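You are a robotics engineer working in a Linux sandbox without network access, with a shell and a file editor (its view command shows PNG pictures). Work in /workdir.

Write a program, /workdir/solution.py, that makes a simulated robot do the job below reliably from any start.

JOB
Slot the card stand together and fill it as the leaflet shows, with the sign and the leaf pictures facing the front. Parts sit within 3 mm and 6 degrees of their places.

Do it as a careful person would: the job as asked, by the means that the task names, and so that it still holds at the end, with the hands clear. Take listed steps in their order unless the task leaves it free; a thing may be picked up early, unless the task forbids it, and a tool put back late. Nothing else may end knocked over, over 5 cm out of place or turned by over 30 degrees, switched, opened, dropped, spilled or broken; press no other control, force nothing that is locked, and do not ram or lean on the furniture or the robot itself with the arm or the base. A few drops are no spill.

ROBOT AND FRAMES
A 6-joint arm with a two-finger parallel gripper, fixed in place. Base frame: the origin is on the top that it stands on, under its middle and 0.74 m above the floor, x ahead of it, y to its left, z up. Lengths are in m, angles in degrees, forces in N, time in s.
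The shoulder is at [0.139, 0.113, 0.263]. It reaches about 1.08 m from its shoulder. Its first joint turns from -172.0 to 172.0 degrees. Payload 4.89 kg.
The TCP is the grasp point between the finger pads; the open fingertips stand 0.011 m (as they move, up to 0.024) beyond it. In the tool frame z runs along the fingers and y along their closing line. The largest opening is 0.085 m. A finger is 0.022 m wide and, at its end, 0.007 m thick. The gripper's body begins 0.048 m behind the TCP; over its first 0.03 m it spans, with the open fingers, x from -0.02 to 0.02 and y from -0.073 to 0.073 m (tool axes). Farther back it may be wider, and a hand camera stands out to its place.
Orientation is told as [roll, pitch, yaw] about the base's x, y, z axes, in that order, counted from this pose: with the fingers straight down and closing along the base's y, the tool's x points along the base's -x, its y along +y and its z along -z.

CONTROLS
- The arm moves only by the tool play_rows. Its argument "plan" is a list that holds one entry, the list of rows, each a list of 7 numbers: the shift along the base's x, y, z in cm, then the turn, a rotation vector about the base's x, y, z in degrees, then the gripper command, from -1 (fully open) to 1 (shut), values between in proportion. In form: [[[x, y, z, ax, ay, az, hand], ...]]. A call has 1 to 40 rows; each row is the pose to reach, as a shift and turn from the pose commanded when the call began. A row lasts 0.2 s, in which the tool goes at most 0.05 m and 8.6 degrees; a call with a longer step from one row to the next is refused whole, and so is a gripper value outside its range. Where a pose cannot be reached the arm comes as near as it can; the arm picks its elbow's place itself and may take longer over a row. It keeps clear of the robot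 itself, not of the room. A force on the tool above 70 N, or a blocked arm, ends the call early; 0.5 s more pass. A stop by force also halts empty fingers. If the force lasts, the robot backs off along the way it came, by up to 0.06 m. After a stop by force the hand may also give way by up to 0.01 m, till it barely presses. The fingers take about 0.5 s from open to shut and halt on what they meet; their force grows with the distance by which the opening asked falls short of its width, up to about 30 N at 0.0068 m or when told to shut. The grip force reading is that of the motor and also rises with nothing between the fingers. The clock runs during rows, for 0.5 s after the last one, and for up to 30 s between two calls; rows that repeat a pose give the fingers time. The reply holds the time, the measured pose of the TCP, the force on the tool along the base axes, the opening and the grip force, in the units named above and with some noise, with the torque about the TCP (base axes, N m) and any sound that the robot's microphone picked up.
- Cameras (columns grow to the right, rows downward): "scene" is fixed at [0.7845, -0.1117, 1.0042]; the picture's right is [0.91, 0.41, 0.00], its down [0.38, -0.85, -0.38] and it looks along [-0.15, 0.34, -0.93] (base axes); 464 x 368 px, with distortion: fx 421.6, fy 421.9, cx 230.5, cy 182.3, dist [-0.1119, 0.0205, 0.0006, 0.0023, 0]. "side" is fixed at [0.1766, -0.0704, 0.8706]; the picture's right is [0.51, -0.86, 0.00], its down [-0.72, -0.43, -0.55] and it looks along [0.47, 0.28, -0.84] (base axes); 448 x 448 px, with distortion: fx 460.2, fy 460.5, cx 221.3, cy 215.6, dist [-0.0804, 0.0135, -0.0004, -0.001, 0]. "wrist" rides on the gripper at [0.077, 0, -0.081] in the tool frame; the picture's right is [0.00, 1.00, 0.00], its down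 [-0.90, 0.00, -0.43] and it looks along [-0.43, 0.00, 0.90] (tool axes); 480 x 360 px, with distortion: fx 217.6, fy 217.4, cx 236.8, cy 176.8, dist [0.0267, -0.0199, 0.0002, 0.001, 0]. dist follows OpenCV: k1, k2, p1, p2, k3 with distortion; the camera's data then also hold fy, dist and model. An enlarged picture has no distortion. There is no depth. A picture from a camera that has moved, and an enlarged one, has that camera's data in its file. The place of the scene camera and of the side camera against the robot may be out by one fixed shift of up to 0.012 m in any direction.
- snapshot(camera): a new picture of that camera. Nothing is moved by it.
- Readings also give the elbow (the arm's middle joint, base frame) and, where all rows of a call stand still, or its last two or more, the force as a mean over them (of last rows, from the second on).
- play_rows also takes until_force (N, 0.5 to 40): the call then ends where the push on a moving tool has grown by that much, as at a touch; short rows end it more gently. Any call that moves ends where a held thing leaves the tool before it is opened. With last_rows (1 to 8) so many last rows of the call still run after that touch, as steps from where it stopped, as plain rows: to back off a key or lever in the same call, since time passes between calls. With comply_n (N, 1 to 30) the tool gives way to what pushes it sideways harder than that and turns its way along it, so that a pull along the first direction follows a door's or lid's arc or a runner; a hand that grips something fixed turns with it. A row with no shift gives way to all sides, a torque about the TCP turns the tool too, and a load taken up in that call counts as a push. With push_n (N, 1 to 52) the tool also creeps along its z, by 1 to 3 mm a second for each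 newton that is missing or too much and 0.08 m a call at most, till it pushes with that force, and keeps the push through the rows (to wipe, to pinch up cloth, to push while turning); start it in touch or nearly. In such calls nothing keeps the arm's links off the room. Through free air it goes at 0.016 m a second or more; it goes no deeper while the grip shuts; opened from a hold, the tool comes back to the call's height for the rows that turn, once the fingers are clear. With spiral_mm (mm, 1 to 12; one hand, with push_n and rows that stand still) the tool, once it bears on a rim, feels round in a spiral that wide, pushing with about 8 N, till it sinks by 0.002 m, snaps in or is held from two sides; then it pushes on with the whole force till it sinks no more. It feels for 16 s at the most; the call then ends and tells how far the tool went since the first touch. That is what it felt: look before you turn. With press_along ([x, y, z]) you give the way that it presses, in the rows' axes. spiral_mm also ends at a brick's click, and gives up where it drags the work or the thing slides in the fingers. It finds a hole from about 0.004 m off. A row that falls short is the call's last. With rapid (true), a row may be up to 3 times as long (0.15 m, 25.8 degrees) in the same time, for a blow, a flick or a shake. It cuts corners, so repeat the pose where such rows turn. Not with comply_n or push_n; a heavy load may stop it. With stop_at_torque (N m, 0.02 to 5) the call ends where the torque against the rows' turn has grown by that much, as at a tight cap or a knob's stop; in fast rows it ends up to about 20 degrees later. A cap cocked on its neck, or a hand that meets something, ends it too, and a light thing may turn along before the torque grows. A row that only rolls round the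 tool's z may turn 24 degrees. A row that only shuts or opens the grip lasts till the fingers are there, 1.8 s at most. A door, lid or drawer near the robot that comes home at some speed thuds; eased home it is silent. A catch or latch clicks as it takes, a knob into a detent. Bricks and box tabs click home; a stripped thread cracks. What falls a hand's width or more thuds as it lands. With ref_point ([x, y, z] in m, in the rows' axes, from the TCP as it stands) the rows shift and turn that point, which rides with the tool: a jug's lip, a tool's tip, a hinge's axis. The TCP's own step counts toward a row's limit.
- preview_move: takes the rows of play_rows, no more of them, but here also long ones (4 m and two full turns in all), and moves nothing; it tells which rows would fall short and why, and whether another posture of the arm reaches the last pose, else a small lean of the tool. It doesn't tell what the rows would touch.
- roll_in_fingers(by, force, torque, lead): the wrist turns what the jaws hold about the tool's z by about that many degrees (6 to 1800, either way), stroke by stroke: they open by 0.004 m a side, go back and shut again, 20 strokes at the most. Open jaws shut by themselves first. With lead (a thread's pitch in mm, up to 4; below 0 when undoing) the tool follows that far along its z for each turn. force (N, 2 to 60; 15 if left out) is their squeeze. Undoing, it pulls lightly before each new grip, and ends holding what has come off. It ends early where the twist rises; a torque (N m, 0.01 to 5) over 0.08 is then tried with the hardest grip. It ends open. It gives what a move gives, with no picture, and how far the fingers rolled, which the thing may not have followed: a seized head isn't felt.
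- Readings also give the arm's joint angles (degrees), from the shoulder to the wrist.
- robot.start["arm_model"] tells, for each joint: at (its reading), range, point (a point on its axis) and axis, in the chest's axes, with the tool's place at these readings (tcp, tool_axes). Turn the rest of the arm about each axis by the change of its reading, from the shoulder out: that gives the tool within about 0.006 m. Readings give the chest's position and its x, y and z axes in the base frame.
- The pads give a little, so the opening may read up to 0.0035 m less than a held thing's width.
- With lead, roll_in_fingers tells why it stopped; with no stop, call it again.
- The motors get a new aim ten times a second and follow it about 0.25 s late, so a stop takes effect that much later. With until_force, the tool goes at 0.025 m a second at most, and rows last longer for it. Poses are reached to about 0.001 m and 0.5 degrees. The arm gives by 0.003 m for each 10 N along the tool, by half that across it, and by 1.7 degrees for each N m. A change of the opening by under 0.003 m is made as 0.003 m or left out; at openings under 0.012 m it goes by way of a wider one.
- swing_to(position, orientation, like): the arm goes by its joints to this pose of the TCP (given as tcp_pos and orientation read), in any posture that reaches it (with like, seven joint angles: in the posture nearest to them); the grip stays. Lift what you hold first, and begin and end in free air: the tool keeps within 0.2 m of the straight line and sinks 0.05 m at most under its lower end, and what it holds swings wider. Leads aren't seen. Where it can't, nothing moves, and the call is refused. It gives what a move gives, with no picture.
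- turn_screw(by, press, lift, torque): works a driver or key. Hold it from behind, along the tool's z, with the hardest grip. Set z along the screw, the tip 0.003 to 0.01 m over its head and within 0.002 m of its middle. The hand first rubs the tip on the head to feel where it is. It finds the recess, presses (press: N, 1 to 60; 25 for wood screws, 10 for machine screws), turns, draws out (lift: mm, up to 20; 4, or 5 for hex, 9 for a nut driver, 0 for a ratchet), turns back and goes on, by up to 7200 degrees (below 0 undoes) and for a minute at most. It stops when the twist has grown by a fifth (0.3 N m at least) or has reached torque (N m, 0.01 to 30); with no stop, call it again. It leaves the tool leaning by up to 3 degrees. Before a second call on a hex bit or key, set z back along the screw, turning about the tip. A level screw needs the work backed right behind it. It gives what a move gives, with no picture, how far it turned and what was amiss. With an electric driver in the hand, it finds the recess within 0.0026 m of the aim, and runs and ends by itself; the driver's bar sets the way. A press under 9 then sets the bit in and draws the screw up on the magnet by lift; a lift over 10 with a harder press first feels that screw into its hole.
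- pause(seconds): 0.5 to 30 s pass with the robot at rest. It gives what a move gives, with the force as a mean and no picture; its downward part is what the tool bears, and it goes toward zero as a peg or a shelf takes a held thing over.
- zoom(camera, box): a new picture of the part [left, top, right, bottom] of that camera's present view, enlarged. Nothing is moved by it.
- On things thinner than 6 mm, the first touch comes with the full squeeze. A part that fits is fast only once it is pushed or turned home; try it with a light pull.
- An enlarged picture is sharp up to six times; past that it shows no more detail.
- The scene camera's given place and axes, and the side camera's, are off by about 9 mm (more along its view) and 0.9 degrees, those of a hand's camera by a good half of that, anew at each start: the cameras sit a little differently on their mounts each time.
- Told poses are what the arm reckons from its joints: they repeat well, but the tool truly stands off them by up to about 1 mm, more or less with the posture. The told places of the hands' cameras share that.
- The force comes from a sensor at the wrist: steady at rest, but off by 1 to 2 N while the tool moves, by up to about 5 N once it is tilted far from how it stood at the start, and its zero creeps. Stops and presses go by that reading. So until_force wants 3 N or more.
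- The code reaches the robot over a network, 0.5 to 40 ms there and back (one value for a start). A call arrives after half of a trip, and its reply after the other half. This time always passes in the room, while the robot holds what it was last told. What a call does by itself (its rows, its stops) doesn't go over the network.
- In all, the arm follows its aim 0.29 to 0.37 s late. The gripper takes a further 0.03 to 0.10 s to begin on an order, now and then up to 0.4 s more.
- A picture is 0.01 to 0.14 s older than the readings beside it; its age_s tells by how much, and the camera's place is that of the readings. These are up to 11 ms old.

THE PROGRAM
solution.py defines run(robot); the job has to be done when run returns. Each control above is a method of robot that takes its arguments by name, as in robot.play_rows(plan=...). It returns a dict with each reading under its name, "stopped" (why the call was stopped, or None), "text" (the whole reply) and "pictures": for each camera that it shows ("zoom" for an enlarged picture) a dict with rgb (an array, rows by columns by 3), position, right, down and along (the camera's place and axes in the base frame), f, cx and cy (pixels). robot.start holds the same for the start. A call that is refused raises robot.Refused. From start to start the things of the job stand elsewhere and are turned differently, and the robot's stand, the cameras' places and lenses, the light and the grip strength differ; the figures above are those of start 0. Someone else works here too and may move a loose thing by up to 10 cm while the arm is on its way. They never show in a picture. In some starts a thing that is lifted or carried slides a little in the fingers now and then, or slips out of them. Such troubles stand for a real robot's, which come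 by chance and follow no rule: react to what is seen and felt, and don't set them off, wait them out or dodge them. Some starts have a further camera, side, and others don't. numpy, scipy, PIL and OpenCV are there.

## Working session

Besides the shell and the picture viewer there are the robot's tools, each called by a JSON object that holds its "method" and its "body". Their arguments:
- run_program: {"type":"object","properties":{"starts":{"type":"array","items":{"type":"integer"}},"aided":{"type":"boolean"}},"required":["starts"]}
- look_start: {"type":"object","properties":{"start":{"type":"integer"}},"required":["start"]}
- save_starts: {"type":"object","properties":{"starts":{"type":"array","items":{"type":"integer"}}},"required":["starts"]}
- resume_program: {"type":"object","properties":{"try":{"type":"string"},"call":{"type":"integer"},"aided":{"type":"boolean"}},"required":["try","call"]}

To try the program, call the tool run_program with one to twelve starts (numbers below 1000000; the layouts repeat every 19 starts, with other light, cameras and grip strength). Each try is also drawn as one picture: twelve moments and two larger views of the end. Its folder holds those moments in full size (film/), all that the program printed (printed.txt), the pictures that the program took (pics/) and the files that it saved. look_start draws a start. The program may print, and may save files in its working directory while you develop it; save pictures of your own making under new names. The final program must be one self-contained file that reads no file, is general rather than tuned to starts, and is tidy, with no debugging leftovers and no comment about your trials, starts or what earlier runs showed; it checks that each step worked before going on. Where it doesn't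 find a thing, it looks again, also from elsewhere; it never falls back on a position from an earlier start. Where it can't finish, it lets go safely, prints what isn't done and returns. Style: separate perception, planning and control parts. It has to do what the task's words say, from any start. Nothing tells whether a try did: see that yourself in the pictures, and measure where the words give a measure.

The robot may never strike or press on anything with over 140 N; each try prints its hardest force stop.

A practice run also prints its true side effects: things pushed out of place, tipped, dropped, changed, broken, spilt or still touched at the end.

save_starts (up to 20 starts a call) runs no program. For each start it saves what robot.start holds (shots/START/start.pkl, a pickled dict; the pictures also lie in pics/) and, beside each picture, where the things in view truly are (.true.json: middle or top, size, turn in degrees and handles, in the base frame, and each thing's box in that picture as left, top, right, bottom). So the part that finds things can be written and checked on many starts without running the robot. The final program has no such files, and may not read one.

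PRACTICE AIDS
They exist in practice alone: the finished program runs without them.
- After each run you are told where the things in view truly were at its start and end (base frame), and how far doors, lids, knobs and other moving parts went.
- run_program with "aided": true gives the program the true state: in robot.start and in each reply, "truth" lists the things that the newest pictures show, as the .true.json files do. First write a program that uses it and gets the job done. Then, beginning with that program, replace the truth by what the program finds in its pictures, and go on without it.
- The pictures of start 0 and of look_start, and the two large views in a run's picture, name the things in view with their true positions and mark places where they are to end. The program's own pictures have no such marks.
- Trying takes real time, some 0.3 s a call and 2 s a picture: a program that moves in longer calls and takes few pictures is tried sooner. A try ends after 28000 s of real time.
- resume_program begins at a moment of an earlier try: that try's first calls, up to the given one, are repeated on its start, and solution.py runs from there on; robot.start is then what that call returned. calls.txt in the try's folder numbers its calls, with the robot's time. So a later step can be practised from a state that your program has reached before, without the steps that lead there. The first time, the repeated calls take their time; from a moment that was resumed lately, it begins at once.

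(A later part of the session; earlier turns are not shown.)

```bash
cd /workdir && cat src/4_search.py
```

```text
# ======================================================================================
# Perception: searching
# ======================================================================================

def spread_out(shape, count):
    """That many of a shape's edge points, far from one another."""
    chosen, distances = [], np.linalg.norm(shape.points - shape.points.mean(0), axis=1)
    for _ in range(min(count, len(shape.points))):
        chosen.append(distances.argmax())
        away = np.linalg.norm(shape.points - shape.points[chosen[-1]], axis=1)
        distances = away if len(chosen) == 1 else np.minimum(distances, away)
    return shape.only(chosen)


def edge_scores(shape, frames, views, tolerance):
    """How well the shape's edges meet edges in the views at each of these poses, from 0 to 1."""
    scores = [np.zeros(0)]
    for first in range(0, len(frames), 4000):
        batch = frames[first:first + 4000]
        turns = batch[:, :3, :3].transpose(0, 2, 1)
        scores.append(agreement(shape.points @ turns + batch[:, None, :3, 3], shape.tangents @ turns, views, tolerance))
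    return np.concatenate(scores)


def agreement(points, tangents, views, tolerance):
    """How well each row of edge points meets edges in the views, from 0 to 1."""
    total = seen = 0
    for view in views:
        pixels, normals = view.across(points, tangents)
        misses = view.edge_misses(pixels, normals)
        shown = view.sees(pixels)
        total = total + (shown / (1 + (misses / (1 + tolerance * view.scale(points))) ** 2)).sum(1)
        seen = seen + shown.sum(1)
    return total / np.maximum(seen, points.shape[1] * max(len(views) - 1, 1))


def best_distinct(frames, scores, count, distance, angle):
    """The best-scoring poses, leaving out any that is close to a better one."""
    chosen, scores = [], scores.copy()
    while len(chosen) < count and len(scores) and scores.max() > 0:
        best = frames[scores.argmax()]
        chosen.append(best)
        near = np.linalg.norm(frames[:, :3, 3] - best[:3, 3], axis=1) < distance
        alike = np.einsum("nij,ij->n", frames[:, :3, :3], best[:3, :3]) > 1 + 2 * np.cos(angle)
        scores[near & alike] = 0
    return chosen


def plane_scores(views, colours, plane, places, tolerance):
    """For places on a plane, how well an edge in each direction meets edges of these colours."""
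    points = apply(plane, places)
    angles = np.pi * np.arange(DIRECTIONS) / DIRECTIONS
    total, seen = np.zeros((DIRECTIONS, len(points)), np.float32), np.zeros(len(points), np.float32)
    for view in views:
        pixels = view.project(points)
        shown = view.sees(pixels)
        pixels, limits = pixels[shown], 1 + tolerance * view.scale(points[shown])
        runs = [view.project(points[shown] + 0.1 * MM * axis) - pixels for axis in plane[:3, :2].T]
        normals = (np.cos(angles)[:, None, None] * runs[0] + np.sin(angles)[:, None, None] * runs[1]) @ [[0, 1], [-1, 0]]
        misses = np.maximum(view.edge_misses(pixels, normals), view.look_up(distance_to(view.coloured(*colours)), pixels) - 1)
        total[:, shown] += 1 / (1 + (misses / limits) ** 2)
        seen += shown
    return total / np.maximum(seen, 1)


def search_ground(shape, colours, views, grounds, extent, yaws, count, cell=3 * MM):
    """The likeliest poses of a shape that rests on one of the planes, within +-extent on it.

    Every place and yaw is scored by the shape's level upper edges; the best are scored again
    without rounding.
    """
    upper = shape.only((shape.normals[..., 2].max(1) > 0.99) & (abs(shape.tangents[:, 2]) < 0.01))
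    probes = spread_out(upper, 36)
    heights = probes.points[:, 2].round(3)
    border = int(np.linalg.norm(probes.points[:, :2], axis=1).max() / cell) + 2
    xs, ys = (steps(reach + border * cell, cell) for reach in extent)
    frames, rough = [], []
    for ground in grounds:
        maps = {height: plane_scores(views, colours, ground, grid(xs, ys, [height]), cell).reshape(-1, len(xs), len(ys))
                for height in set(heights)}
        for yaw in yaws:
            turned = pose(turn=[0, 0, yaw])
            shifts = np.round(apply(turned, probes.points)[:, :2] / cell).astype(int) + border
            score = sum(maps[height][direction, i:len(xs) - 2 * border + i, j:len(ys) - 2 * border + j]
                        for (i, j), height, direction
                        in zip(shifts, heights, direction_bin(probes.tangents @ turned[:2, :3].T)))
            i, j = np.nonzero(score >= np.maximum(cv2.dilate(score, np.ones((3, 3))), 0.35 * len(heights)))
            found = np.repeat(turned[None], len(i), 0)
            found[:, 0, 3], found[:, 1, 3] = xs[i + border], ys[j + border]
            frames.append(ground @ found)
            rough.append(score[i, j])
    frames = np.concatenate(frames)[np.argsort(-np.concatenate(rough))[:3000]]
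    scores = edge_scores(spread_out(upper, 90), frames, views, 0.6 * cell)
    return best_distinct(frames, scores, count, 12 * MM, 15 * DEG)


def lines_in_space(views, zone, known, count):
    """Poses along those straight edges in a zone, and off the known solid, on which the views agree best."""
    planes = [(view, view.rays(view.segments(zone, 70))) for view in views]
    found = [np.zeros((0, 2, 3))]
    for (first, rays), (second, others) in itertools.permutations(planes, 2):
        normals = unit(np.cross(others[:, 0], others[:, 1]))
        slants = np.einsum("mk,nek->mne", normals, rays)
        depths = (normals @ (second.eye - first.eye))[:, None, None] / np.where(abs(slants) < 0.1, 1e-6, slants)
        ends = (first.eye + depths[..., None] * rays).reshape(-1, 2, 3)
        ends = ends[(zone.clearance(ends) < 0).all(1)]
        found.append(ends[known.clearance(ends.mean(1)) > 1.5 * MM])
    ends = np.concatenate(found)
    runs = (ends[:, 1] - ends[:, 0]) * np.sign((ends[:, 1] - ends[:, 0]) @ [0.8, 0.5, 0.3])[:, None]
    lengths = np.linalg.norm(runs, axis=1)
    scores = agreement(np.linspace(ends[:, 0], ends[:, 1], 9, axis=1), unit(runs)[:, None], views, 0)
    scores *= np.minimum(lengths / 0.06, 1) ** 0.25 * (lengths < 0.15)
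    best = np.argsort(-scores)[:20 * count]
    frames = np.array([frame_along(ends[i].mean(0), unit(runs[i])) for i in best]).reshape(-1, 4, 4)
    return best_distinct(frames, scores[best], count, 10 * MM, 10 * DEG)


def search_space(kind, views, zone, known, count):
    """The likeliest poses of a part that rests in any way in a zone, on its floor or on the known solid.

    Each point of a face's outline is laid on each straight edge in sight and rolled about it.
    """
    lines = lines_in_space(views, zone, known, 30)
    eye = np.mean([view.eye for view in views], 0)
    rolls = np.array([pose(turn=[angle, 0, 0]) for angle in np.arange(0, 360, 5) * DEG])
    frames, scores = [np.zeros((0, 4, 4))], [np.zeros(0)]
    for face in (-1,) if kind.symmetric else (-1, 1):
        anchors, probes = spread_out(kind.outline(face), 90), spread_out(kind.outline(face), 14)
        mounts = np.array([inverse(frame_along(point, way * tangent)) for way in (-1, 1)
                           for point, tangent in zip(anchors.points, anchors.tangents)])
        mounts = (rolls[:, None] @ mounts).reshape(-1, 4, 4)
        for line in lines:
            tried = line @ mounts
            tried = tried[(tried[:, :3, 1] * (eye - tried[:, :3, 3])).sum(1) * face > 0]
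            tried = tried[(zone.clearance(probes.points @ tried[:, :3, :3].transpose(0, 2, 1)
                                          + tried[:, None, :3, 3]) < 0).all(1)]
            tried = tried[np.argsort(-edge_scores(probes, tried, views, 3 * MM))[:150]]
            frames.append(tried)
            scores.append(edge_scores(anchors, tried, views, 2 * MM))
    return best_distinct(np.concatenate(frames), np.concatenate(scores), count, 5 * MM, 8 * DEG)


def best_nearby(shape, guess, changes, views, others, tolerance, count=1):
    """Among small changes of a guessed pose, those whose visible edges best meet the views'."""
    frames, scores = guess @ changes, np.zeros(len(changes))
    for view in views:
        shown = shape.only(view.visible(shape.at(guess), others))
        for direction in set(shown.directions):
            probes = spread_out(shown.only(shown.directions == direction), 30)
            scores += edge_scores(probes, frames, [view], tolerance) * min(len(probes.points), 16)
    return best_distinct(frames, scores, count, 2 * MM, 2 * DEG) or [guess]


NUDGES = np.array([pose([x, y, 0], [0, 0, yaw])
                   for x, y, yaw in grid(steps(6 * MM, 1 * MM), steps(4 * MM, 0.8 * MM), steps(3 * DEG, 1 * DEG))])


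def fit_resting(shape, guess, views, spread, others=Solid(), slack=0.2 * MM):
    """Fit a shape that rests within some millimetres of the guess; spread is told in level axes."""
    level = levelled(guess)
    tilt = inverse(level) @ guess
    starts = [level] + best_nearby(shape.at(tilt), level, NUDGES, views, others, 0.7 * MM)
    reaches = (5 * MM, 2.5 * MM) if spread[2] > 5 * MM else (2.2 * MM,)
    fits = [fit_pose(shape.at(tilt), start, views, spread, others=others, reaches=reaches, slack=slack)
            for start in starts]
    best = max(fits, key=lambda fit: fit.merit - 2 * gap(level, fit.pose)[0] / spread[0])
    return replace(best, pose=best.pose @ tilt)


def fit_all(shape, guesses, views, spread, **options):
    """The fits from all these guesses, the best first."""
    fits = [fit_resting(shape, guess, views, spread, **options) for guess in guesses]
    return sorted(fits, key=lambda fit: -fit.support * min(fit.count, 120))


def calibrate(shape, views, sightings):
    """The hand camera's pose on the tool, and the fit of the level shape that tells it.

    `sightings` are the shape's poses as each of the views has it. They give the first estimate,
    which the edges in the views then refine.
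    """
    level = levelled(sightings[0])
    on_tool = inverse(views[0].tool) @ views[0].pose
    seen = [inverse(view.pose) @ sighting for view, sighting in zip(views, sightings)]
    corners = grid([-0.05, 0.05], [-0.05, 0.05], [0])
    spread = np.array([20 * MM] * 3 + [3 * DEG] + [8 * MM] * 3 + [1 * DEG] * 3)

    def poses(values):
        return level @ pose(values[:3], [0, 0, values[3]]), on_tool @ pose(values[4:7], values[7:])

    def misses(values):
        part, camera = poses(values)
        apart = [apply(view.tool @ camera @ frame, corners) - apply(part, corners) for view, frame in zip(views, seen)]
        return np.r_[np.ravel(apart) / MM, values / spread]

    def arrange(values, view):
        part, camera = poses(rough + values)
        return part, view.tool @ camera

    rough = least_squares(misses, np.zeros(len(spread)), x_scale=spread).x
    values, fit = adjust(shape, views, arrange, spread, slack=0.12 * MM)
    return poses(rough + values)[1], fit


@lru_cache
def face_points(kind):
    """Points spread over a part's front and back face, clear of its rim and of its holder."""
    length, thickness, height = kind.size
    points = grid(steps(length / 2, 2 * MM), [0], np.arange(HOLDER_HEIGHT + 6 * MM, height, 2 * MM))
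    inside = [kind.shape.solid.clearance(points + shift) < 1e-6 for shift in 7 * MM * grid([-1, 1], [0], [-1, 1])]
    return [points[np.all(inside, 0)] + [0, side * (thickness / 2 + 0.2 * MM), 0] for side in (-1, 1)]


@dataclass
class Face:
    """What a broad face shows: the share of each colour, and how much print stands out on it."""
    colours: dict
    contrast: float
    view: View


def read_faces(kind, frame, views, others):
    """The front and the back face, each from the view that shows most of it; None if none does."""
    faces = []
    for side, points in zip((-1, 1), face_points(kind)):
        points, face, most = apply(frame, points), None, 0
        for view in views:
            pixels = view.project(points)
            squareness = unit(view.eye - points) @ frame[:3, 1] * side
            shown = view.sees(pixels) & (squareness > 0.15) & ~others.hides(points, view.eye)
            area = (shown * squareness * view.scale(points) ** 2).sum()
            if shown.mean() > 0.3 and area > most:
                dark, pale = np.percentile(view.look_up(view.rgb.min(2), pixels[shown]), [12, 88])
                colours = {name: view.look_up(view.coloured(name), pixels[shown]).mean() for name in COLOURS}
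                face, most = Face(colours, (pale - dark) / (pale + dark + 30), view), area
        faces.append(face)
    return faces


# ======================================================================================
# Perception: recognising the kit
# ======================================================================================

ALL_ROUND = np.arange(-180, 180, 3) * DEG
ON_THE_TABLE = [4 * MM, 4 * MM, 1 * MM, 0.15 * DEG, 0.15 * DEG, 3 * DEG]
IN_A_HOLDER = [4 * MM, 4 * MM, 1 * MM, 1 * DEG, 0.3 * DEG, 3 * DEG]
UNCALIBRATED = [10 * MM, 10 * MM, 10 * MM, 1.2 * DEG, 1.2 * DEG, 4 * DEG]
ANYHOW = [4 * MM] * 3 + [4 * DEG] * 3
IN_THE_FINGERS = [3 * MM, 1.2 * MM, 3 * MM, 0.05 * DEG, 3 * DEG, 0.5 * DEG]
PRINT_CONTRAST = 0.25
LEAF_TIPS = MM * np.vstack([grid([-26, -23, -20], [-7.5], [59, 62, 65]), grid([19, 23, 27], [-7.5], [45, 48])])
LOOKOUT_REACH = 0.2
CONVINCING = 15  # the merit of a fit that needs no second look
JOLTS = np.array([pose(*np.split(way * jolt, 2)) for jolt in np.diag(ANYHOW) for way in (-1, 1)])
PAD = pose([0, 0, 13 * MM])
SLIDES = np.array([PAD @ pose([x, 0, z], [0, pitch, 0]) @ inverse(PAD) for x, z, pitch in
                   grid(steps(7 * MM, 1 * MM), steps(3 * MM, 1.5 * MM), steps(15 * DEG, 1 * DEG))])


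def spot_base(shape, view):
    """Where a fixed camera's picture of the whole table may show the base, the likeliest first."""
    table = pose([0.55, 0, 10 * MM])
    guesses = search_ground(shape, ["wood"], [view], [table], (0.55, 0.9), ALL_ROUND, 12, cell=4 * MM)
    fits = [fit_pose(shape, guess, [view], [10 * MM, 10 * MM, 2 * MM, 0.01, 0.01, 0.08], reaches=(10 * MM,))
            for guess in guesses]
    frames, scores = np.array([fit.pose for fit in fits]), np.array([fit.support * fit.count for fit in fits])
    return best_distinct(frames, scores, 3, 0.1, np.pi)


def find_stand(bench, views, near, extent, spread=ON_THE_TABLE):
    """The fit of the stand within some distance of a level pose, or None."""
    shape = bench.stand()
    grounds = [raised(near, lift) for lift in steps(1.5 * spread[2], 5 * MM)]
    guesses = search_ground(shape, ["wood"], views, grounds, (extent, extent), ALL_ROUND, 8) if extent else [near]
    fits = fit_all(shape, guesses, views, spread)
    least = 0.7 if bench.placed else 0.86
    return next((fit for fit in fits if fit.support > least and fit.count > 70), None)


def recognise(bench, part, frame, views, others):
    """The pose of a thing of the part's shape, turned to suit its print; None if it isn't that part."""
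    kind = part.kind
    faces = read_faces(kind, frame, views, others)
    shares = {name: max([face.colours[name] for face in faces if face], default=0) for name in COLOURS}
    if shares[part.colour] < (0.12 if part.printed else 0.5) or (not part.printed and shares["teal"] > 0.15):
        return None
    if not part.printed:
        backward = kind.symmetric and frame[:3, 0] @ bench.base[:3, 0] < 0
        return kind.turned_over(frame, 2) if backward else frame
    front, back = (PRINT_CONTRAST if face is None else face.contrast for face in faces)
    frame, face = (frame, faces[0]) if front > back else (kind.turned_over(frame, 2), faces[1])
    if kind is not BOX or face is None:
        return frame
    return max([frame, kind.turned_over(frame, 1)], key=lambda way: face.view.look_up(
        face.view.coloured(part.colour), face.view.project(apply(way, LEAF_TIPS))).mean())


def rests(bench, kind, frame, others, tolerance):
    """Whether a part at this pose touches the ground or the other things, and sinks into neither."""
    inner = np.mean(face_points(kind), 0)[::7]
    points = apply(frame, np.vstack([kind.shape.points, inner]))
    lowest = min(bench.altitudes(points, 3 * MM).min(), others.clearance(points).min())
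    sunk = (others.clearance(apply(frame, inner)) < 0).mean()
    return abs(lowest) < tolerance and sunk < 0.1


def upright_guesses(part, views, near, others):
    """Poses at which a part may stand upright near a level pose, clear of other things."""
    kind = part.kind
    yaws = ALL_ROUND[abs(ALL_ROUND) <= np.pi / 2] if kind.symmetric else ALL_ROUND
    guesses = search_ground(kind.exposed, part.rim_colours, views, [near], (LOOKOUT_REACH,) * 2, yaws, 16)
    return [guess for guess in guesses if others.clearance(apply(guess, face_points(kind)[0])).min() > 0][:8]


def find_delivered(bench, part, views, near):
    """The pose of a part that stands in its holder near a level pose, or None."""
    known = bench.things(part)
    guesses = upright_guesses(part, [view.without(known) for view in views], near, known.solid)
    fits = fit_all(part.kind.exposed, guesses, views, IN_A_HOLDER, others=known.solid)
    poses = (recognise(bench, part, fit.pose, views, known.solid)
             for fit in fits if fit.support > 0.7 and fit.count > 55)
    return next((frame for frame in poses if frame is not None), None)


def settled(bench, kind, frame, others):
    """A pose squared to the nearest level one, and lowered or raised to where the part would rest."""
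    axis = abs(frame[2, :3]).argmax()
    turn = np.cross(frame[:3, axis] * np.sign(frame[2, axis]), [0, 0, 1])
    middle = apply(frame, kind.middle)
    level = pose(middle, unit(turn) * np.arcsin(np.linalg.norm(turn))) @ pose(-middle) @ frame
    points = apply(level, kind.shape.points)
    lifts = steps(15 * MM, 1 * MM)
    free = [lift for lift in lifts[lifts + bench.altitudes(points).min() > -0.5 * MM]
            if others.clearance(points + [0, 0, lift]).min() > -1 * MM]
    return raised(level, min(free, default=0))


def fit_fallen(bench, part, guesses, views, reaches):
    """The best fit of a part that lies in any way, from these guesses; None if none is that part.

    The best is jolted and fitted again for as long as that gives a better one.
    """
    kind, others = part.kind, bench.things(part).solid
    centred, middle = kind.shape.at(pose(-kind.middle)), pose(kind.middle)

    def improved(best, guesses, reaches):
        fits = [fit_pose(centred, guess @ middle, views, ANYHOW, others=others, reaches=reaches, slack=0.3 * MM)
                for guess in guesses]
        for fit in sorted(fits, key=lambda fit: -fit.merit):
            frame = fit.pose @ inverse(middle)
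            if fit.merit > (0 if best is None else best.merit + 0.3) and rests(bench, kind, frame, others, 3.5 * MM):
                frame = recognise(bench, part, frame, views, others)
                if frame is not None:
                    return replace(fit, pose=frame)
        return None

    best, better = None, improved(None, guesses, reaches)
    while better:
        best = better
        starts = [settled(bench, kind, best.pose, others)] + list(best.pose @ middle @ JOLTS @ inverse(middle))
        better = improved(best, starts, (3 * MM, 1.5 * MM))
    return best if best and best.support > 0.65 and best.count > 60 else None


def find_fallen(bench, part, views, near):
    """The fit of a part that stands or lies in any way near a level pose, or None."""
    known = bench.things(part)
    fresh = [view.without(known, bench.first_views, part.rim_colours) for view in views]
    zone = Solid.box([-LOOKOUT_REACH, -LOOKOUT_REACH, -13 * MM], [LOOKOUT_REACH, LOOKOUT_REACH, 0.28]).at(near)
    lying = [guess for guess in search_space(part.kind, fresh, zone, known.solid, 100)
             if rests(bench, part.kind, guess, known.solid, 12 * MM)]
    upright = upright_guesses(part, [view.without(known) for view in views], near, known.solid)
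    seats = [bench.base @ other.seat for other in bench.parts if other.kind is part.kind and other not in bench.placed]
    return fit_fallen(bench, part, lying[:20] + upright[:4] + seats, views, (5 * MM, 3 * MM, 1.5 * MM))


def refit_fallen(bench, part, frame, views):
    """The fit of a part in closer views, or None. In doubt, it is sought afresh in them.

    They also tell a rail's top from its foot.
    """
    ways = [frame, part.kind.turned_over(frame, 1)] if part.kind is RAIL else [frame]
    guesses = [way @ jolt for way in ways for jolt in [np.eye(4), *JOLTS[:6]]]
    fit = fit_fallen(bench, part, guesses, views, (3 * MM, 1.5 * MM))
    if fit and fit.merit > CONVINCING:
        return fit
    near = shifted(bench.mat, (apply(frame, part.kind.middle) - bench.mat[:3, 3]) * [1, 1, 0])
    return max(filter(None, [fit, find_fallen(bench, part, views, near)]), key=lambda each: each.merit, default=None)


def seems_seated(bench, part, views):
    """Whether a part that was let go at its seat shows there, rather than stuck above it or aside."""
    seat, others = bench.base @ part.seat, bench.things(part).solid
    fits = [fit_resting(part.shape, raised(seat, lift), views, IN_A_HOLDER, others) for lift in (0, 6 * MM, 12 * MM)]
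    best = max(fits, key=lambda fit: fit.merit + 3 * bench.is_seated(part, fit.pose))
    return best.support > 0.72 and bench.is_seated(part, best.pose)


def fit_held(part, held, views):
    """The fit of a held part in the tool's frame; `held` is where it last was in that frame."""
    shape, tool = part.shape.at(held), views[0].tool
    guesses = [tool]
    for sag in np.arange(0, 32 * MM, 7.5 * MM):
        guesses += best_nearby(shape, raised(tool, -sag), SLIDES, views, Solid(), 0.5 * MM, count=4)
    fits = [fit_pose(shape, guess, views, IN_THE_FINGERS, reaches=(1.8 * MM, 0.8 * MM)) for guess in guesses]

    def credit(fit):
        slide = inverse(tool @ PAD) @ fit.pose @ PAD
        sag = -(tool[:3, :3] @ slide[:3, 3])[2]
        askew = np.sqrt(max(slide[:3, 3] @ slide[:3, 3] - max(sag, 0) ** 2, 0))
        return fit.merit - 0.5 * np.log1p(np.array([sag / (2 * MM), askew / MM, turn_of(slide)[1] / DEG]) ** 2).sum()

    best = max(fits, key=credit)
    return replace(best, pose=inverse(tool) @ best.pose @ held)
```

```bash
cd /workdir && cat src/5_plan.py
```

```text
# ======================================================================================
# Planning
# ======================================================================================

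class Kinematics:
    """The arm's joints, as told by the robot's own model of them."""
    TURNING = [0, 1, 3, 4, 5, 6]
    ELBOW_BEND = 14 * DEG, 154 * DEG
    WRIST_BEND = 20 * DEG, 160 * DEG

    def __init__(self, start):
        model = start["arm_model"]
        chest = pose(start["chest position"])
        chest[:3, :3] = np.array(start["chest axes"]).T
        self.zero = DEG * np.array(model["at"])[self.TURNING]
        self.limits = DEG * np.array(model["range"])[self.TURNING] + [3 * DEG, -3 * DEG]
        self.limits[2] = self.ELBOW_BEND
        self.most_roll = self.limits[5, 1] - 5 * DEG
        self.limits[4:] = self.WRIST_BEND, (-np.inf, np.inf)
        self.points = apply(chest, model["point"])[self.TURNING]
        self.axes = unit(np.array(model["axis"])[self.TURNING] @ chest[:3, :3].T)
        self.tool = pose(start["tcp_pos"]) @ orientation_of(start)

    def forward(self, joints):
        """The tool's pose, and a point on each joint's axis with that axis."""
        frame, points, axes = np.eye(4), [], []
        for point, axis, angle in zip(self.points, self.axes, joints - self.zero):
            points.append(apply(frame, point))
            axes.append(frame[:3, :3] @ axis)
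            frame = frame @ pose(point, axis * angle) @ pose(-point)
        return frame @ self.tool, np.array(points), np.array(axes)

    def solve(self, goal):
        """The joints that reach a tool pose in the arm's working posture, or None."""
        joints = self.zero
        for _ in range(20):
            tool, points, axes = self.forward(joints)
            error = np.concatenate([goal[:3, 3] - tool[:3, 3], 0.3 * turn_of(goal @ inverse(tool))])
            if np.linalg.norm(error) < 0.3 * MM:
                joints = np.append(joints[:5], (joints[5] + np.pi) % (2 * np.pi) - np.pi)
                return joints if abs(joints[5]) < self.most_roll else None
            slopes = np.hstack([np.cross(axes, tool[:3, 3] - points), 0.3 * axes]).T
            change = np.linalg.solve(slopes.T @ slopes + 1e-5 * np.eye(6), slopes.T @ error)
            joints = np.clip(joints + change / max(1, abs(change).max() / 0.5), *self.limits.T)
        return None

    def body(self, joints):
        """Centres and radii of balls that cover the forearm, the wrist and the hand's body."""
        tool, points, axes = self.forward(joints)
        elbow, wrist, bend, roll = points[2:]
        down = unit(roll - bend)
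        links = [(elbow, wrist, 0.042),
                 (wrist - 0.02 * unit(bend - wrist), bend, 0.043),
                 (bend - 0.02 * down, roll, 0.043),
                 (roll, apply(tool, [0, 0, -0.11]), 0.043),
                 (apply(tool, [0, 0, -0.11]), apply(tool, [0, 0, -0.085]), 0.038),
                 (apply(tool, [0.04, 0, -0.11]), apply(tool, [0.083, 0, -0.093]), 0.024)]
        centres, radii = [], []
        for start, end, radius in links:
            count = 2 + int(np.linalg.norm(end - start) / 0.025)
            centres.append(np.linspace(start, end, count))
            radii.append(np.full(count, radius))
        return np.concatenate(centres), np.concatenate(radii)


def orientation_of(reading):
    turn = Rotation.from_euler("xyz", reading["orientation"], degrees=True).as_rotvec()
    return pose(turn=turn) @ FINGERS_DOWN


def hand_pose(position, yaw, lean=0.0):
    """The tool with its camera toward `yaw + 180 degrees`, its fingers leaning toward `yaw`."""
    return pose(position, [0, 0, yaw]) @ pose(turn=[0, -lean, 0]) @ FINGERS_DOWN


def viewpoint(target, distance, yaw, lean=0.0, above_axis=0.0):
    """The tool pose whose camera sees the target from that distance, by an angle above its axis."""
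    tool = hand_pose([0, 0, 0], yaw, lean)
    slant = CAMERA_SLANT - above_axis
    sight = CAMERA_PLACE + distance * np.array([-np.sin(slant), 0, np.cos(slant)])
    return shifted(tool, target - apply(tool, sight))


def path_poses(start, waypoints, step, turn_step):
    """Poses along straight lines through the waypoints, no farther apart than the steps."""
    poses = []
    for goal in waypoints:
        distance, angle = gap(start, goal)
        count = int(np.ceil(max(distance / step, angle / turn_step, 1e-6)))
        poses += [blend(start, goal, k / count) for k in range(1, count + 1)]
        start = goal
    return poses


def viewpoints(kinematics, target, heading, choices, above_axis=9 * DEG):
    """Those viewpoints that the arm reaches, out of (distance, yaw from heading, lean) in degrees."""
    tools = (viewpoint(target, distance, heading + yaw * DEG, lean * DEG, above_axis)
             for distance, yaw, lean in choices)
    return [tool for tool in tools if kinematics.solve(tool) is not None]


def lifted(kinematics, tool, height):
    """A tool pose raised to at least that height, or as far as the arm reaches."""
    tools = (raised(tool, lift) for lift in np.arange(height - tool[2, 3], 0, -8 * MM))
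    return next((higher for higher in tools if kinematics.solve(higher) is not None), tool)


def hand_outline(opening, load):
    """The outermost points of the hand and of its load, in the tool's frame."""
    return np.vstack([finger_hulls(opening).reshape(-1, 3), CAMERA_CORNER, load])


def route(kinematics, start, goal, outline, skyline):
    """Waypoints that lead up, across and down, turning the tool the way that the joints allow.

    The outline is given in the tool's frame. Its points cross at the heights that `skyline` gives them.
    """
    ends = [kinematics.solve(frame) for frame in (start, goal)]
    waypoints = []
    for share in np.linspace(0, 1, max(5, int(gap(start, goal)[0] / (35 * MM)))):
        tool = blend(start, goal, share)
        if 0 < share < 1 and all(joints is not None for joints in ends):
            tool[:3, :3] = kinematics.forward(ends[0] + share * (ends[1] - ends[0]))[0][:3, :3]
        waypoints.append(lifted(kinematics, tool, np.max(skyline(apply(tool, outline)) - outline @ tool[2, :3])))
    return waypoints + [goal]


# ======================================================================================
# Planning: grasps, and moves that stand a fallen part up
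# ======================================================================================

STAND_OFF, HOVER, RELEASE = 60 * MM, 35 * MM, 10 * MM
LEANS, MOST_SLANT = steps(60 * DEG, 15 * DEG), 76 * DEG
OVERLAPS = np.array([3, 4.3, 5.3, 9, 14]) * MM
UPRIGHT = [np.eye(4)]
ON_END = [pose(turn=[0, way * np.pi / 2, 0]) for way in (-1, 1)]
FLAT = [pose(turn=[way * np.pi / 2, 0, 0]) for way in (-1, 1)]
BOARD_CELL = 4 * MM
BOARD_CELLS = [np.arange(low, high, BOARD_CELL) for low, high in zip(BOARD_LOW, BOARD_HIGH)]


@dataclass(eq=False)
class Grasp:
    tool: np.ndarray  # in the part's frame
    width: float  # between the pads once they hold it
    opening: float  # between them on the way there

    @property
    def by_faces(self):
        return abs(self.tool[1, 1]) > 0.9


def pinch(site, width, leeway, yaw, lean):
    """The grasp that closes along a site's y, with a fingertip's corner down at the site's level."""
    tips = hand_pose([0, 0, FINGER_WIDTH / 2 * abs(np.sin(lean))], yaw, lean)
    return Grasp(backed_off(site @ tips, fingertip(width)), width, min(width + leeway, FULL_OPENING))


@lru_cache
def seat_grasps(kind):
    """Grasps by the faces from above, with which a part can go into the stand; the squarest first."""
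    x, z = kind.pinch
    choices = grid(np.array([0, 8, 14, 19, 23, 26, 30]) * DEG, steps(36 * MM, 12 * MM), [0, np.pi])
    choices = choices[np.argsort(abs(choices) @ [1 / (8 * DEG), 1 / (14 * MM), 0.01])]
    grasps = (pinch(pose([x + offset, 0, z]), kind.size[1], 22 * MM, yaw, lean) for lean, offset, yaw in choices)
    return [grasp for grasp in grasps if grip_area(kind, grasp) > 200 * MM ** 2]


def face_grasps(kind):
    """Grasps by the faces from all round the outline: deep ones, and shallow ones for narrow gaps."""
    rim = spread_out(kind.outline(1), 34)
    for depth, leeway in np.array([[18, 20], [8, 8]]) * MM:
        for point, outward in zip(rim.points * [1, 0, 1], rim.normals[:, 0]):
            site = pose_from(point - depth * outward, [0, 1, 0], outward)
            yield from (pinch(site, kind.size[1], leeway, yaw, lean) for lean in LEANS for yaw in (0, np.pi))


@lru_cache
def opposite_edges(kind):
    """Pairs of points across which the jaws reach: their middle, the way across, and the span."""
    rim, pairs = kind.outline(1), []
    points, normals = rim.points * [1, 0, 1], rim.normals[:, 0]
    for i, j in zip(*np.nonzero(np.triu(normals @ normals.T < -0.99))):
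        span, middle = (points[i] - points[j]) @ normals[i], (points[i] + points[j]) / 2
        if (abs((points[i] - points[j]) @ rim.tangents[i]) < 3 * MM and 15 * MM < span < FULL_OPENING - 6 * MM
                and all(np.linalg.norm(middle - other) > 6 * MM for other, _, _ in pairs)):
            pairs.append((middle, normals[i], span))
    return pairs


def edge_grasps(kind, frame):
    """Grasps on opposite edges of a part that lies at this pose, square to it or nearer to level."""
    up, thickness = frame[2, :3], kind.size[1]
    top = np.array([0, np.copysign(1, up[1]), 0])
    for middle, across, span in opposite_edges(kind):
        rising = across * np.copysign(1, across @ up)
        tilt = np.arctan2(rising @ up, top @ up)
        for roll in np.arange(0, min(tilt + 7 * DEG, 31 * DEG), 15 * DEG):
            closing, outward = np.cos(roll) * rising - np.sin(roll) * top, np.sin(roll) * rising + np.cos(roll) * top
            width = span * np.cos(roll) + thickness * np.sin(roll)
            shoulder = (thickness * top - span * rising) @ outward / 2
            for overlap, lean, yaw in itertools.product(OVERLAPS, LEANS, (0, np.pi)):
                site = pose_from(middle + (shoulder - overlap) * outward, closing, outward)
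                yield pinch(site, width, 12 * MM, yaw, lean)


def grip_area(kind, grasp):
    """The lesser of the two pads' areas of contact."""
    cell = 1.5 * MM
    pad = grid(steps(FINGER_WIDTH / 2 - cell, cell), [grasp.width / 2 - 0.7 * MM],
               fingertip(grasp.width) - np.arange(cell / 2, 34 * MM, cell))
    return min((kind.shape.solid.clearance(apply(grasp.tool, pad * [1, side, 1])) < 0).sum()
               for side in (-1, 1)) * cell ** 2


def slant(tool):
    """The angle of the fingers from straight down."""
    return np.arccos(np.clip(-tool[2, 2], -1, 1))


def tipping(kind, grasp, frame):
    """How hard a part that is left standing on the board is tipped as the opening fingers draw back."""
    tool = frame @ grasp.tool
    drawback = (fingertip(grasp.width) - fingertip(grasp.width + MM)) / MM
    height = (apply(tool, [0, 0, fingertip(grasp.width)]) - apply(frame, kind.corners))[:, 2].max()
    standing = abs(frame[2, 1]) < 0.5
    return standing * drawback * abs(tool[:3, 2] @ frame[:3, 1]) / max(height, 20 * MM) * PLY / kind.size[1]


class Room:
    """Tells where the arm can take or leave a part without touching anything else."""

    def __init__(self, kinematics, bench, part, *ignored):
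        self.kinematics, self.bench, self.part, self.kind = kinematics, bench, part, part.kind
        self.things = bench.things(part, *ignored)
        self.leaflet = LEAFLET_ZONE.at(bench.mat)
        self.crossing = bench.top() + HOVER

    def above_floor(self, tool, grasp):
        return all(self.bench.altitudes(apply(tool, finger_hulls(opening)), -10 * MM).min() > 0.2 * MM
                   for opening in (grasp.width, grasp.opening))

    @staticmethod
    def hand_clear(tool, opening, things, margin=0.2 * MM):
        corners, points = finger_hulls(opening).reshape(-1, 3), apply(inverse(tool), things.points)
        near = points[((points > corners.min(0) - margin) & (points < corners.max(0) + margin)).all(1)]
        return (finger_solid(opening).clearance(near).min(initial=1) > margin
                and things.solid.clearance(apply(tool, corners)).min() > margin)

    def arm_clear(self, tool, things):
        joints = self.kinematics.solve(tool)
        if joints is None:
            return False
        centres, radii = self.kinematics.body(joints)
        room = np.min([Solid.union([things.solid, self.leaflet]).clearance(centres),
                       centres[:, 2] - self.bench.floor - 25 * MM], 0)
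        return (room > radii + 3 * MM).all()

    def allows(self, frame, grasp):
        """Whether the hand gets to and from the part at this pose, both with it and without it."""
        tool = frame @ grasp.tool
        everything = Shape.union([self.things, self.kind.shape.at(frame)])
        away = backed_off(tool, STAND_OFF)
        empty = [backed_off(tool, share * STAND_OFF) for share in (0, 0.2, 0.5, 1)] + [raised(away, 50 * MM)]
        return (slant(tool) < MOST_SLANT and self.above_floor(tool, grasp)
                and not any(np.less(gap(tool, tried), [radius, 10 * DEG]).all() for tried, radius in self.bench.foiled)
                and self.hand_clear(grasp.tool, grasp.opening, self.kind.shape, 2 * MM)
                and all(self.hand_clear(each, grasp.opening, everything) for each in empty)
                and all(self.hand_clear(raised(tool, lift * MM), grasp.width, self.things) for lift in (0, 20, 50))
                and all(self.arm_clear(each, everything) for each in (tool, away, raised(tool, HOVER))))

    def passes(self, frame, place, grasp):
        """Whether the part, and the hand that has it, get across from above one pose to above another."""
        held = inverse(grasp.tool)
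        outline = hand_outline(grasp.width, apply(held, self.kind.corners))
        start, goal = (raised(each @ grasp.tool, HOVER) for each in (frame, place))
        waypoints = route(self.kinematics, start, goal, outline, lambda _: self.crossing)
        return all(self.things.solid.clearance(apply(tool @ held, self.kind.shape.points[::3])).min() > 8 * MM
                   and self.hand_clear(tool, grasp.width, self.things)
                   for tool in path_poses(waypoints[0], waypoints[1:-1], 15 * MM, 10 * DEG))

    def seat_grasp(self, frame):
        """A grasp with which the part goes straight from this pose to its seat, or None."""
        above = raised(self.bench.base @ self.part.seat, self.kind.entry)
        return next((grasp for grasp in seat_grasps(self.kind)
                     if self.seats(grasp) and self.allows(frame, grasp) and self.passes(frame, above, grasp)), None)

    @lru_cache(maxsize=200)
    def seats(self, grasp):
        """Whether the hand can put the part in its seat with this grasp, and let go."""
        tool = self.bench.base @ self.part.seat @ grasp.tool
        return (self.hand_clear(tool, self.kind.size[1] + RELEASE, self.things)
                and all(self.arm_clear(raised(tool, lift), self.things) for lift in (0, self.kind.entry + HOVER)))

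    def resting(self, attitude, yaw=0.0):
        """The part's pose on the middle of the board, in the mat's frame."""
        turned = pose(turn=[0, 0, yaw]) @ pose(turn=turn_of(attitude)) @ pose(-self.kind.middle)
        return raised(turned, -apply(turned, self.kind.corners)[:, 2].min())

    @cached_property
    def leeway(self):
        """For each cell of the board, the distance to the nearest thing as seen from above."""
        cells = apply(self.bench.mat, grid(*BOARD_CELLS, [20 * MM]))
        distances, _ = KDTree(self.things.points[:, :2]).query(cells[:, :2])
        return (distances * (self.things.solid.clearance(cells) > 0)).reshape(len(BOARD_CELLS[0]), -1)

    @lru_cache(maxsize=20)
    def vacancies(self, attitude):
        """Poses at which the part, turned by this vector, has room on the board even if it topples.

        The roomy ones come first, in a mixed order so that the first few differ.
        """
        spots, frames, rooms = grid(*(cells[::2] for cells in BOARD_CELLS)), [], []
        for yaw in np.arange(0, 360, 30) * DEG:
            frame = self.resting(pose(turn=attitude), yaw)
            body = apply(frame, np.vstack([self.kind.shape.points[::3], face_points(self.kind)[0][::23]]))[:, :2]
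            toppled = np.outer([-1, 1], frame[:2, 1]) * apply(frame, self.kind.middle)[2]
            low, high = (spots + extreme(np.vstack([body, toppled]), 0) for extreme in (np.min, np.max))
            inset = np.minimum(low - BOARD_LOW, BOARD_HIGH - high).min(1)
            cells = np.round((spots[inset > 5 * MM, None] + body - BOARD_LOW) / BOARD_CELL).astype(int)
            rooms.append(np.minimum(self.leeway[cells[..., 0], cells[..., 1]].min(1), inset[inset > 5 * MM] + 5 * MM))
            frames += [self.bench.mat @ shifted(frame, [*spot, 0]) for spot in spots[inset > 5 * MM]]
        rooms = np.concatenate(rooms)
        merits = (rooms > 9 * MM) * (np.minimum(rooms, 25 * MM) + 3 * MM * np.random.default_rng(0).random(len(rooms)))
        return best_distinct(np.array(frames), merits, 140, 50 * MM, 20 * DEG)

    def on_board(self, attitude):
        return self.vacancies(tuple(turn_of(attitude)))

    def in_holders(self, attitude):
        """Poses at which the part stands in an empty holder of its kind."""
        frames = (frame @ pose(turn=[0, 0, yaw]) @ attitude for kind, frame in self.bench.holders
                  if kind is self.kind for yaw in (0, np.pi))
        return [frame for frame in frames if self.things.solid.clearance(apply(frame, self.kind.shape.points)).min() > 0]

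    def options(self, frame, attitudes):
        """Pairs of a grasp at this pose and an attitude to leave the part in, the safest first."""
        rated = []
        for grasp in itertools.chain(face_grasps(self.kind), edge_grasps(self.kind, frame)):
            tool = frame @ grasp.tool
            ends = [(self.bench.mat @ self.resting(attitude), attitude) for attitude in attitudes
                    if max(slant(tool), slant(attitude @ grasp.tool)) < MOST_SLANT]
            ends = [(end, attitude) for end, attitude in ends if self.above_floor(end @ grasp.tool, grasp)]
            area = grip_area(self.kind, grasp) if ends and self.above_floor(tool, grasp) else 0
            if area > 18 * MM ** 2:
                lever = np.linalg.norm(apply(grasp.tool, [0, 0, fingertip(grasp.width)]) - self.kind.middle)
                cost = 8 * MM / np.sqrt(area) * (1.5 + lever / (40 * MM)) + slant(tool) ** 2
                rated += [(cost + slant(end @ grasp.tool) ** 2 + tipping(self.kind, grasp, end) ** 2, grasp, attitude)
                          for end, attitude in ends]
        return ((grasp, attitude) for _, grasp, attitude in sorted(rated, key=lambda entry: entry[0])
                if self.allows(frame, grasp))

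    def moves(self, frame, attitudes, places):
        """Pairs of a grasp at this pose and one of the places for an attitude, with no place twice."""
        offered = []
        for grasp, attitude in itertools.islice(self.options(frame, attitudes), 24):
            fresh = (place for place in places(attitude) if not any(np.allclose(place, other) for other in offered))
            for place in itertools.islice((place for place in fresh if self.allows(place, grasp)), 12):
                if self.passes(frame, place, grasp):
                    offered.append(place)
                    yield grasp, place

    def move(self, frame, attitudes, useful=lambda place: True, places=None):
        moves = itertools.islice(self.moves(frame, attitudes, places or self.on_board), 30)
        return next((move for move in moves if useful(move[1])), None)

    def stand_up(self, frame):
        """A move that leaves the part upright and ready to be taken to its seat, or None.

        A side hardly stands on its tapered tabs, so it goes into a holder where that can be done.
        """
        return ((self.kind is SIDE and self.move(frame, UPRIGHT, self.seat_grasp, self.in_holders))
                or self.move(frame, UPRIGHT, self.seat_grasp))

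    def rear_up(self, frame):
        """A move that stands the part up, or else on an end from which it can be stood up; or None."""
        return self.stand_up(frame) or self.move(frame, ON_END if self.kind.symmetric else ON_END[1:], self.stand_up)

    def progress(self, frame):
        """A move that rears the part up, or else makes that easier; or None."""
        def elsewhere(place):
            return np.linalg.norm(apply(place, self.kind.middle) - apply(frame, self.kind.middle)) > 50 * MM

        return (self.rear_up(frame) or self.move(frame, FLAT, self.rear_up)
                or self.move(frame, FLAT, elsewhere) or self.move(frame, [frame], elsewhere))

    def free_run(self, frame, direction):
        """How far the part can slide that way without meeting anything or nearing the board's rim."""
        shape, middle = self.kind.shape.at(frame), apply(frame, self.kind.middle)
        least = min(self.things.clearance(shape), 0) - 1.5 * MM
        inset = min(self.bench.insets(middle), 60 * MM) - 1 * MM
        for distance in np.arange(4, 65, 4) * MM:
            if (self.things.clearance(shape.at(pose(distance * direction))) < least
                    or self.bench.insets(middle + distance * direction) < inset):
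                return max(distance - 8 * MM, 0)
        return distance

    def slides(self, frame):
        """Shifts that the part has room for, those that bring it farthest into the open first."""
        points = apply(frame, self.kind.shape.points)
        directions = [self.bench.mat[:3, :2] @ [np.cos(turn), np.sin(turn)] for turn in np.arange(0, 360, 22.5) * DEG]
        shifts = [direction * self.free_run(frame, direction) for direction in directions]

        def gain(shift):
            room = np.minimum(self.things.solid.clearance(points + shift), self.bench.insets(points + shift))
            return np.minimum(room, 30 * MM).mean() + np.linalg.norm(shift) / 10

        return sorted((shift for shift in shifts if np.linalg.norm(shift) > 15 * MM), key=gain, reverse=True)

    def shove(self, frame):
        """The tool's poses before and after a push by its shut fingers that slides the part; or None."""
        points, middle = apply(frame, self.kind.shape.points), apply(frame, self.kind.middle)
        everything = Shape.union([self.things, self.kind.shape.at(frame)])
        choices = grid([0.3, -0.3], np.array([5, 2, -1.5]) * MM, np.arange(4) * np.pi / 2, [0, 20 * DEG, -20 * DEG])
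        for shift, (slope, depth, turn, lean) in itertools.product(self.slides(frame), choices):
            along = unit(shift)
            aside = abs((points - middle) @ np.cross(along, [0, 0, 1]))
            contact = points[(points @ (along + [0, 0, slope]) + (aside > 10 * MM)).argmin()]
            site = pose(contact - 20 * MM * along - [0, 0, depth])
            push = pinch(site, 0, 0, np.arctan2(along[1], along[0]) + turn, lean)
            path = [shifted(push.tool, share * (shift + 10 * MM * along)) for share in np.linspace(0, 1, 7)]
            descent = [raised(push.tool, share * STAND_OFF) for share in (0, 0.25, 0.5, 1)]
            if (all(self.above_floor(tool, push) and self.hand_clear(tool, 0, self.things) for tool in path)
                    and all(self.hand_clear(tool, 0, everything, 1.5 * MM) for tool in descent)
                    and all(self.arm_clear(tool, everything) for tool in (path[0], path[-1], descent[-1]))):
                return path[0], path[-1]
        return None


def next_move(kinematics, bench, part):
    """What to move for a part that can't go straight to its seat: (thing, grasp, place), or None.

    The thing is the part itself if the hand can get at it, or else a neighbour that is in the way.
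    """
    move = Room(kinematics, bench, part).progress(part.pose)
    if move:
        return part, *move
    points = apply(part.pose, part.shape.points)
    loose = {other: other.shape.solid.at(other.pose).clearance(points).min() for other in bench.parts
             if other is not part and other not in bench.placed and other.pose is not None}
    for other in sorted(loose, key=loose.get)[:2]:
        freed = Room(kinematics, bench, part, other)
        if loose[other] < 60 * MM and (freed.seat_grasp(part.pose) or freed.progress(part.pose)):
            room = Room(kinematics, bench, other)
            move = room.move(other.pose, UPRIGHT + FLAT, lambda place: gap(place, part.pose)[0] > 0.15)
            if move:
                return other, *move
    return None


def unwedging(bench, part):
    """The turn that squares up a plate which hangs askew on the stand, and would lift the stand along."""
    frame, stand = part.pose, bench.frame().solid.at(bench.base)
    points = apply(frame, part.shape.points)
    touching = points[stand.clearance(points) < 2 * MM]
    if not len(touching) or abs(frame[2, 1]) > 0.25:
        return np.eye(4)
    tilt = (np.arctan2(frame[2, 0], frame[2, 2]) + np.pi / 4) % (np.pi / 2) - np.pi / 4
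    pivot = touching[touching[:, 2].argmax()]
    turn = pose(pivot, tilt * frame[:3, 1]) @ pose(-pivot)
    turned = apply(turn, points)
    free = min(stand.clearance(turned).min(), turned[:, 2].min() - bench.floor) > -2.5 * MM
    return turn if free else np.eye(4)


def way_out(bench, part, tool, width):
    """Waypoints by which the hand that has just closed on a part frees it and lifts it a little."""
    things, turn = bench.things(part), unwedging(bench, part)
    points, tool = apply(turn @ part.pose, part.shape.points[::2]), turn @ tool
    least = min(things.solid.clearance(points).min(), 0) - 1.5 * MM

    def clear(slide):
        path = np.vstack([np.linspace(0, slide, 6), slide + np.outer(np.arange(3, 48, 3) * MM, [0, 0, 1])])
        return (all(things.solid.clearance(points + shift).min() > least for shift in path)
                and (not slide.any() or Room.hand_clear(shifted(tool, slide), width, things)))

    slides = (np.array([distance * np.cos(heading), distance * np.sin(heading), 2 * MM])
              for distance, heading in grid(np.array([8, 15, 25, 40, 60, 90]) * MM, np.arange(0, 360, 22.5) * DEG))
    slid = shifted(tool, next(filter(clear, itertools.chain([np.zeros(3)], slides)), np.zeros(3)))
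    return tool, slid, raised(slid, HOLDER_HEIGHT + 8 * MM)
```

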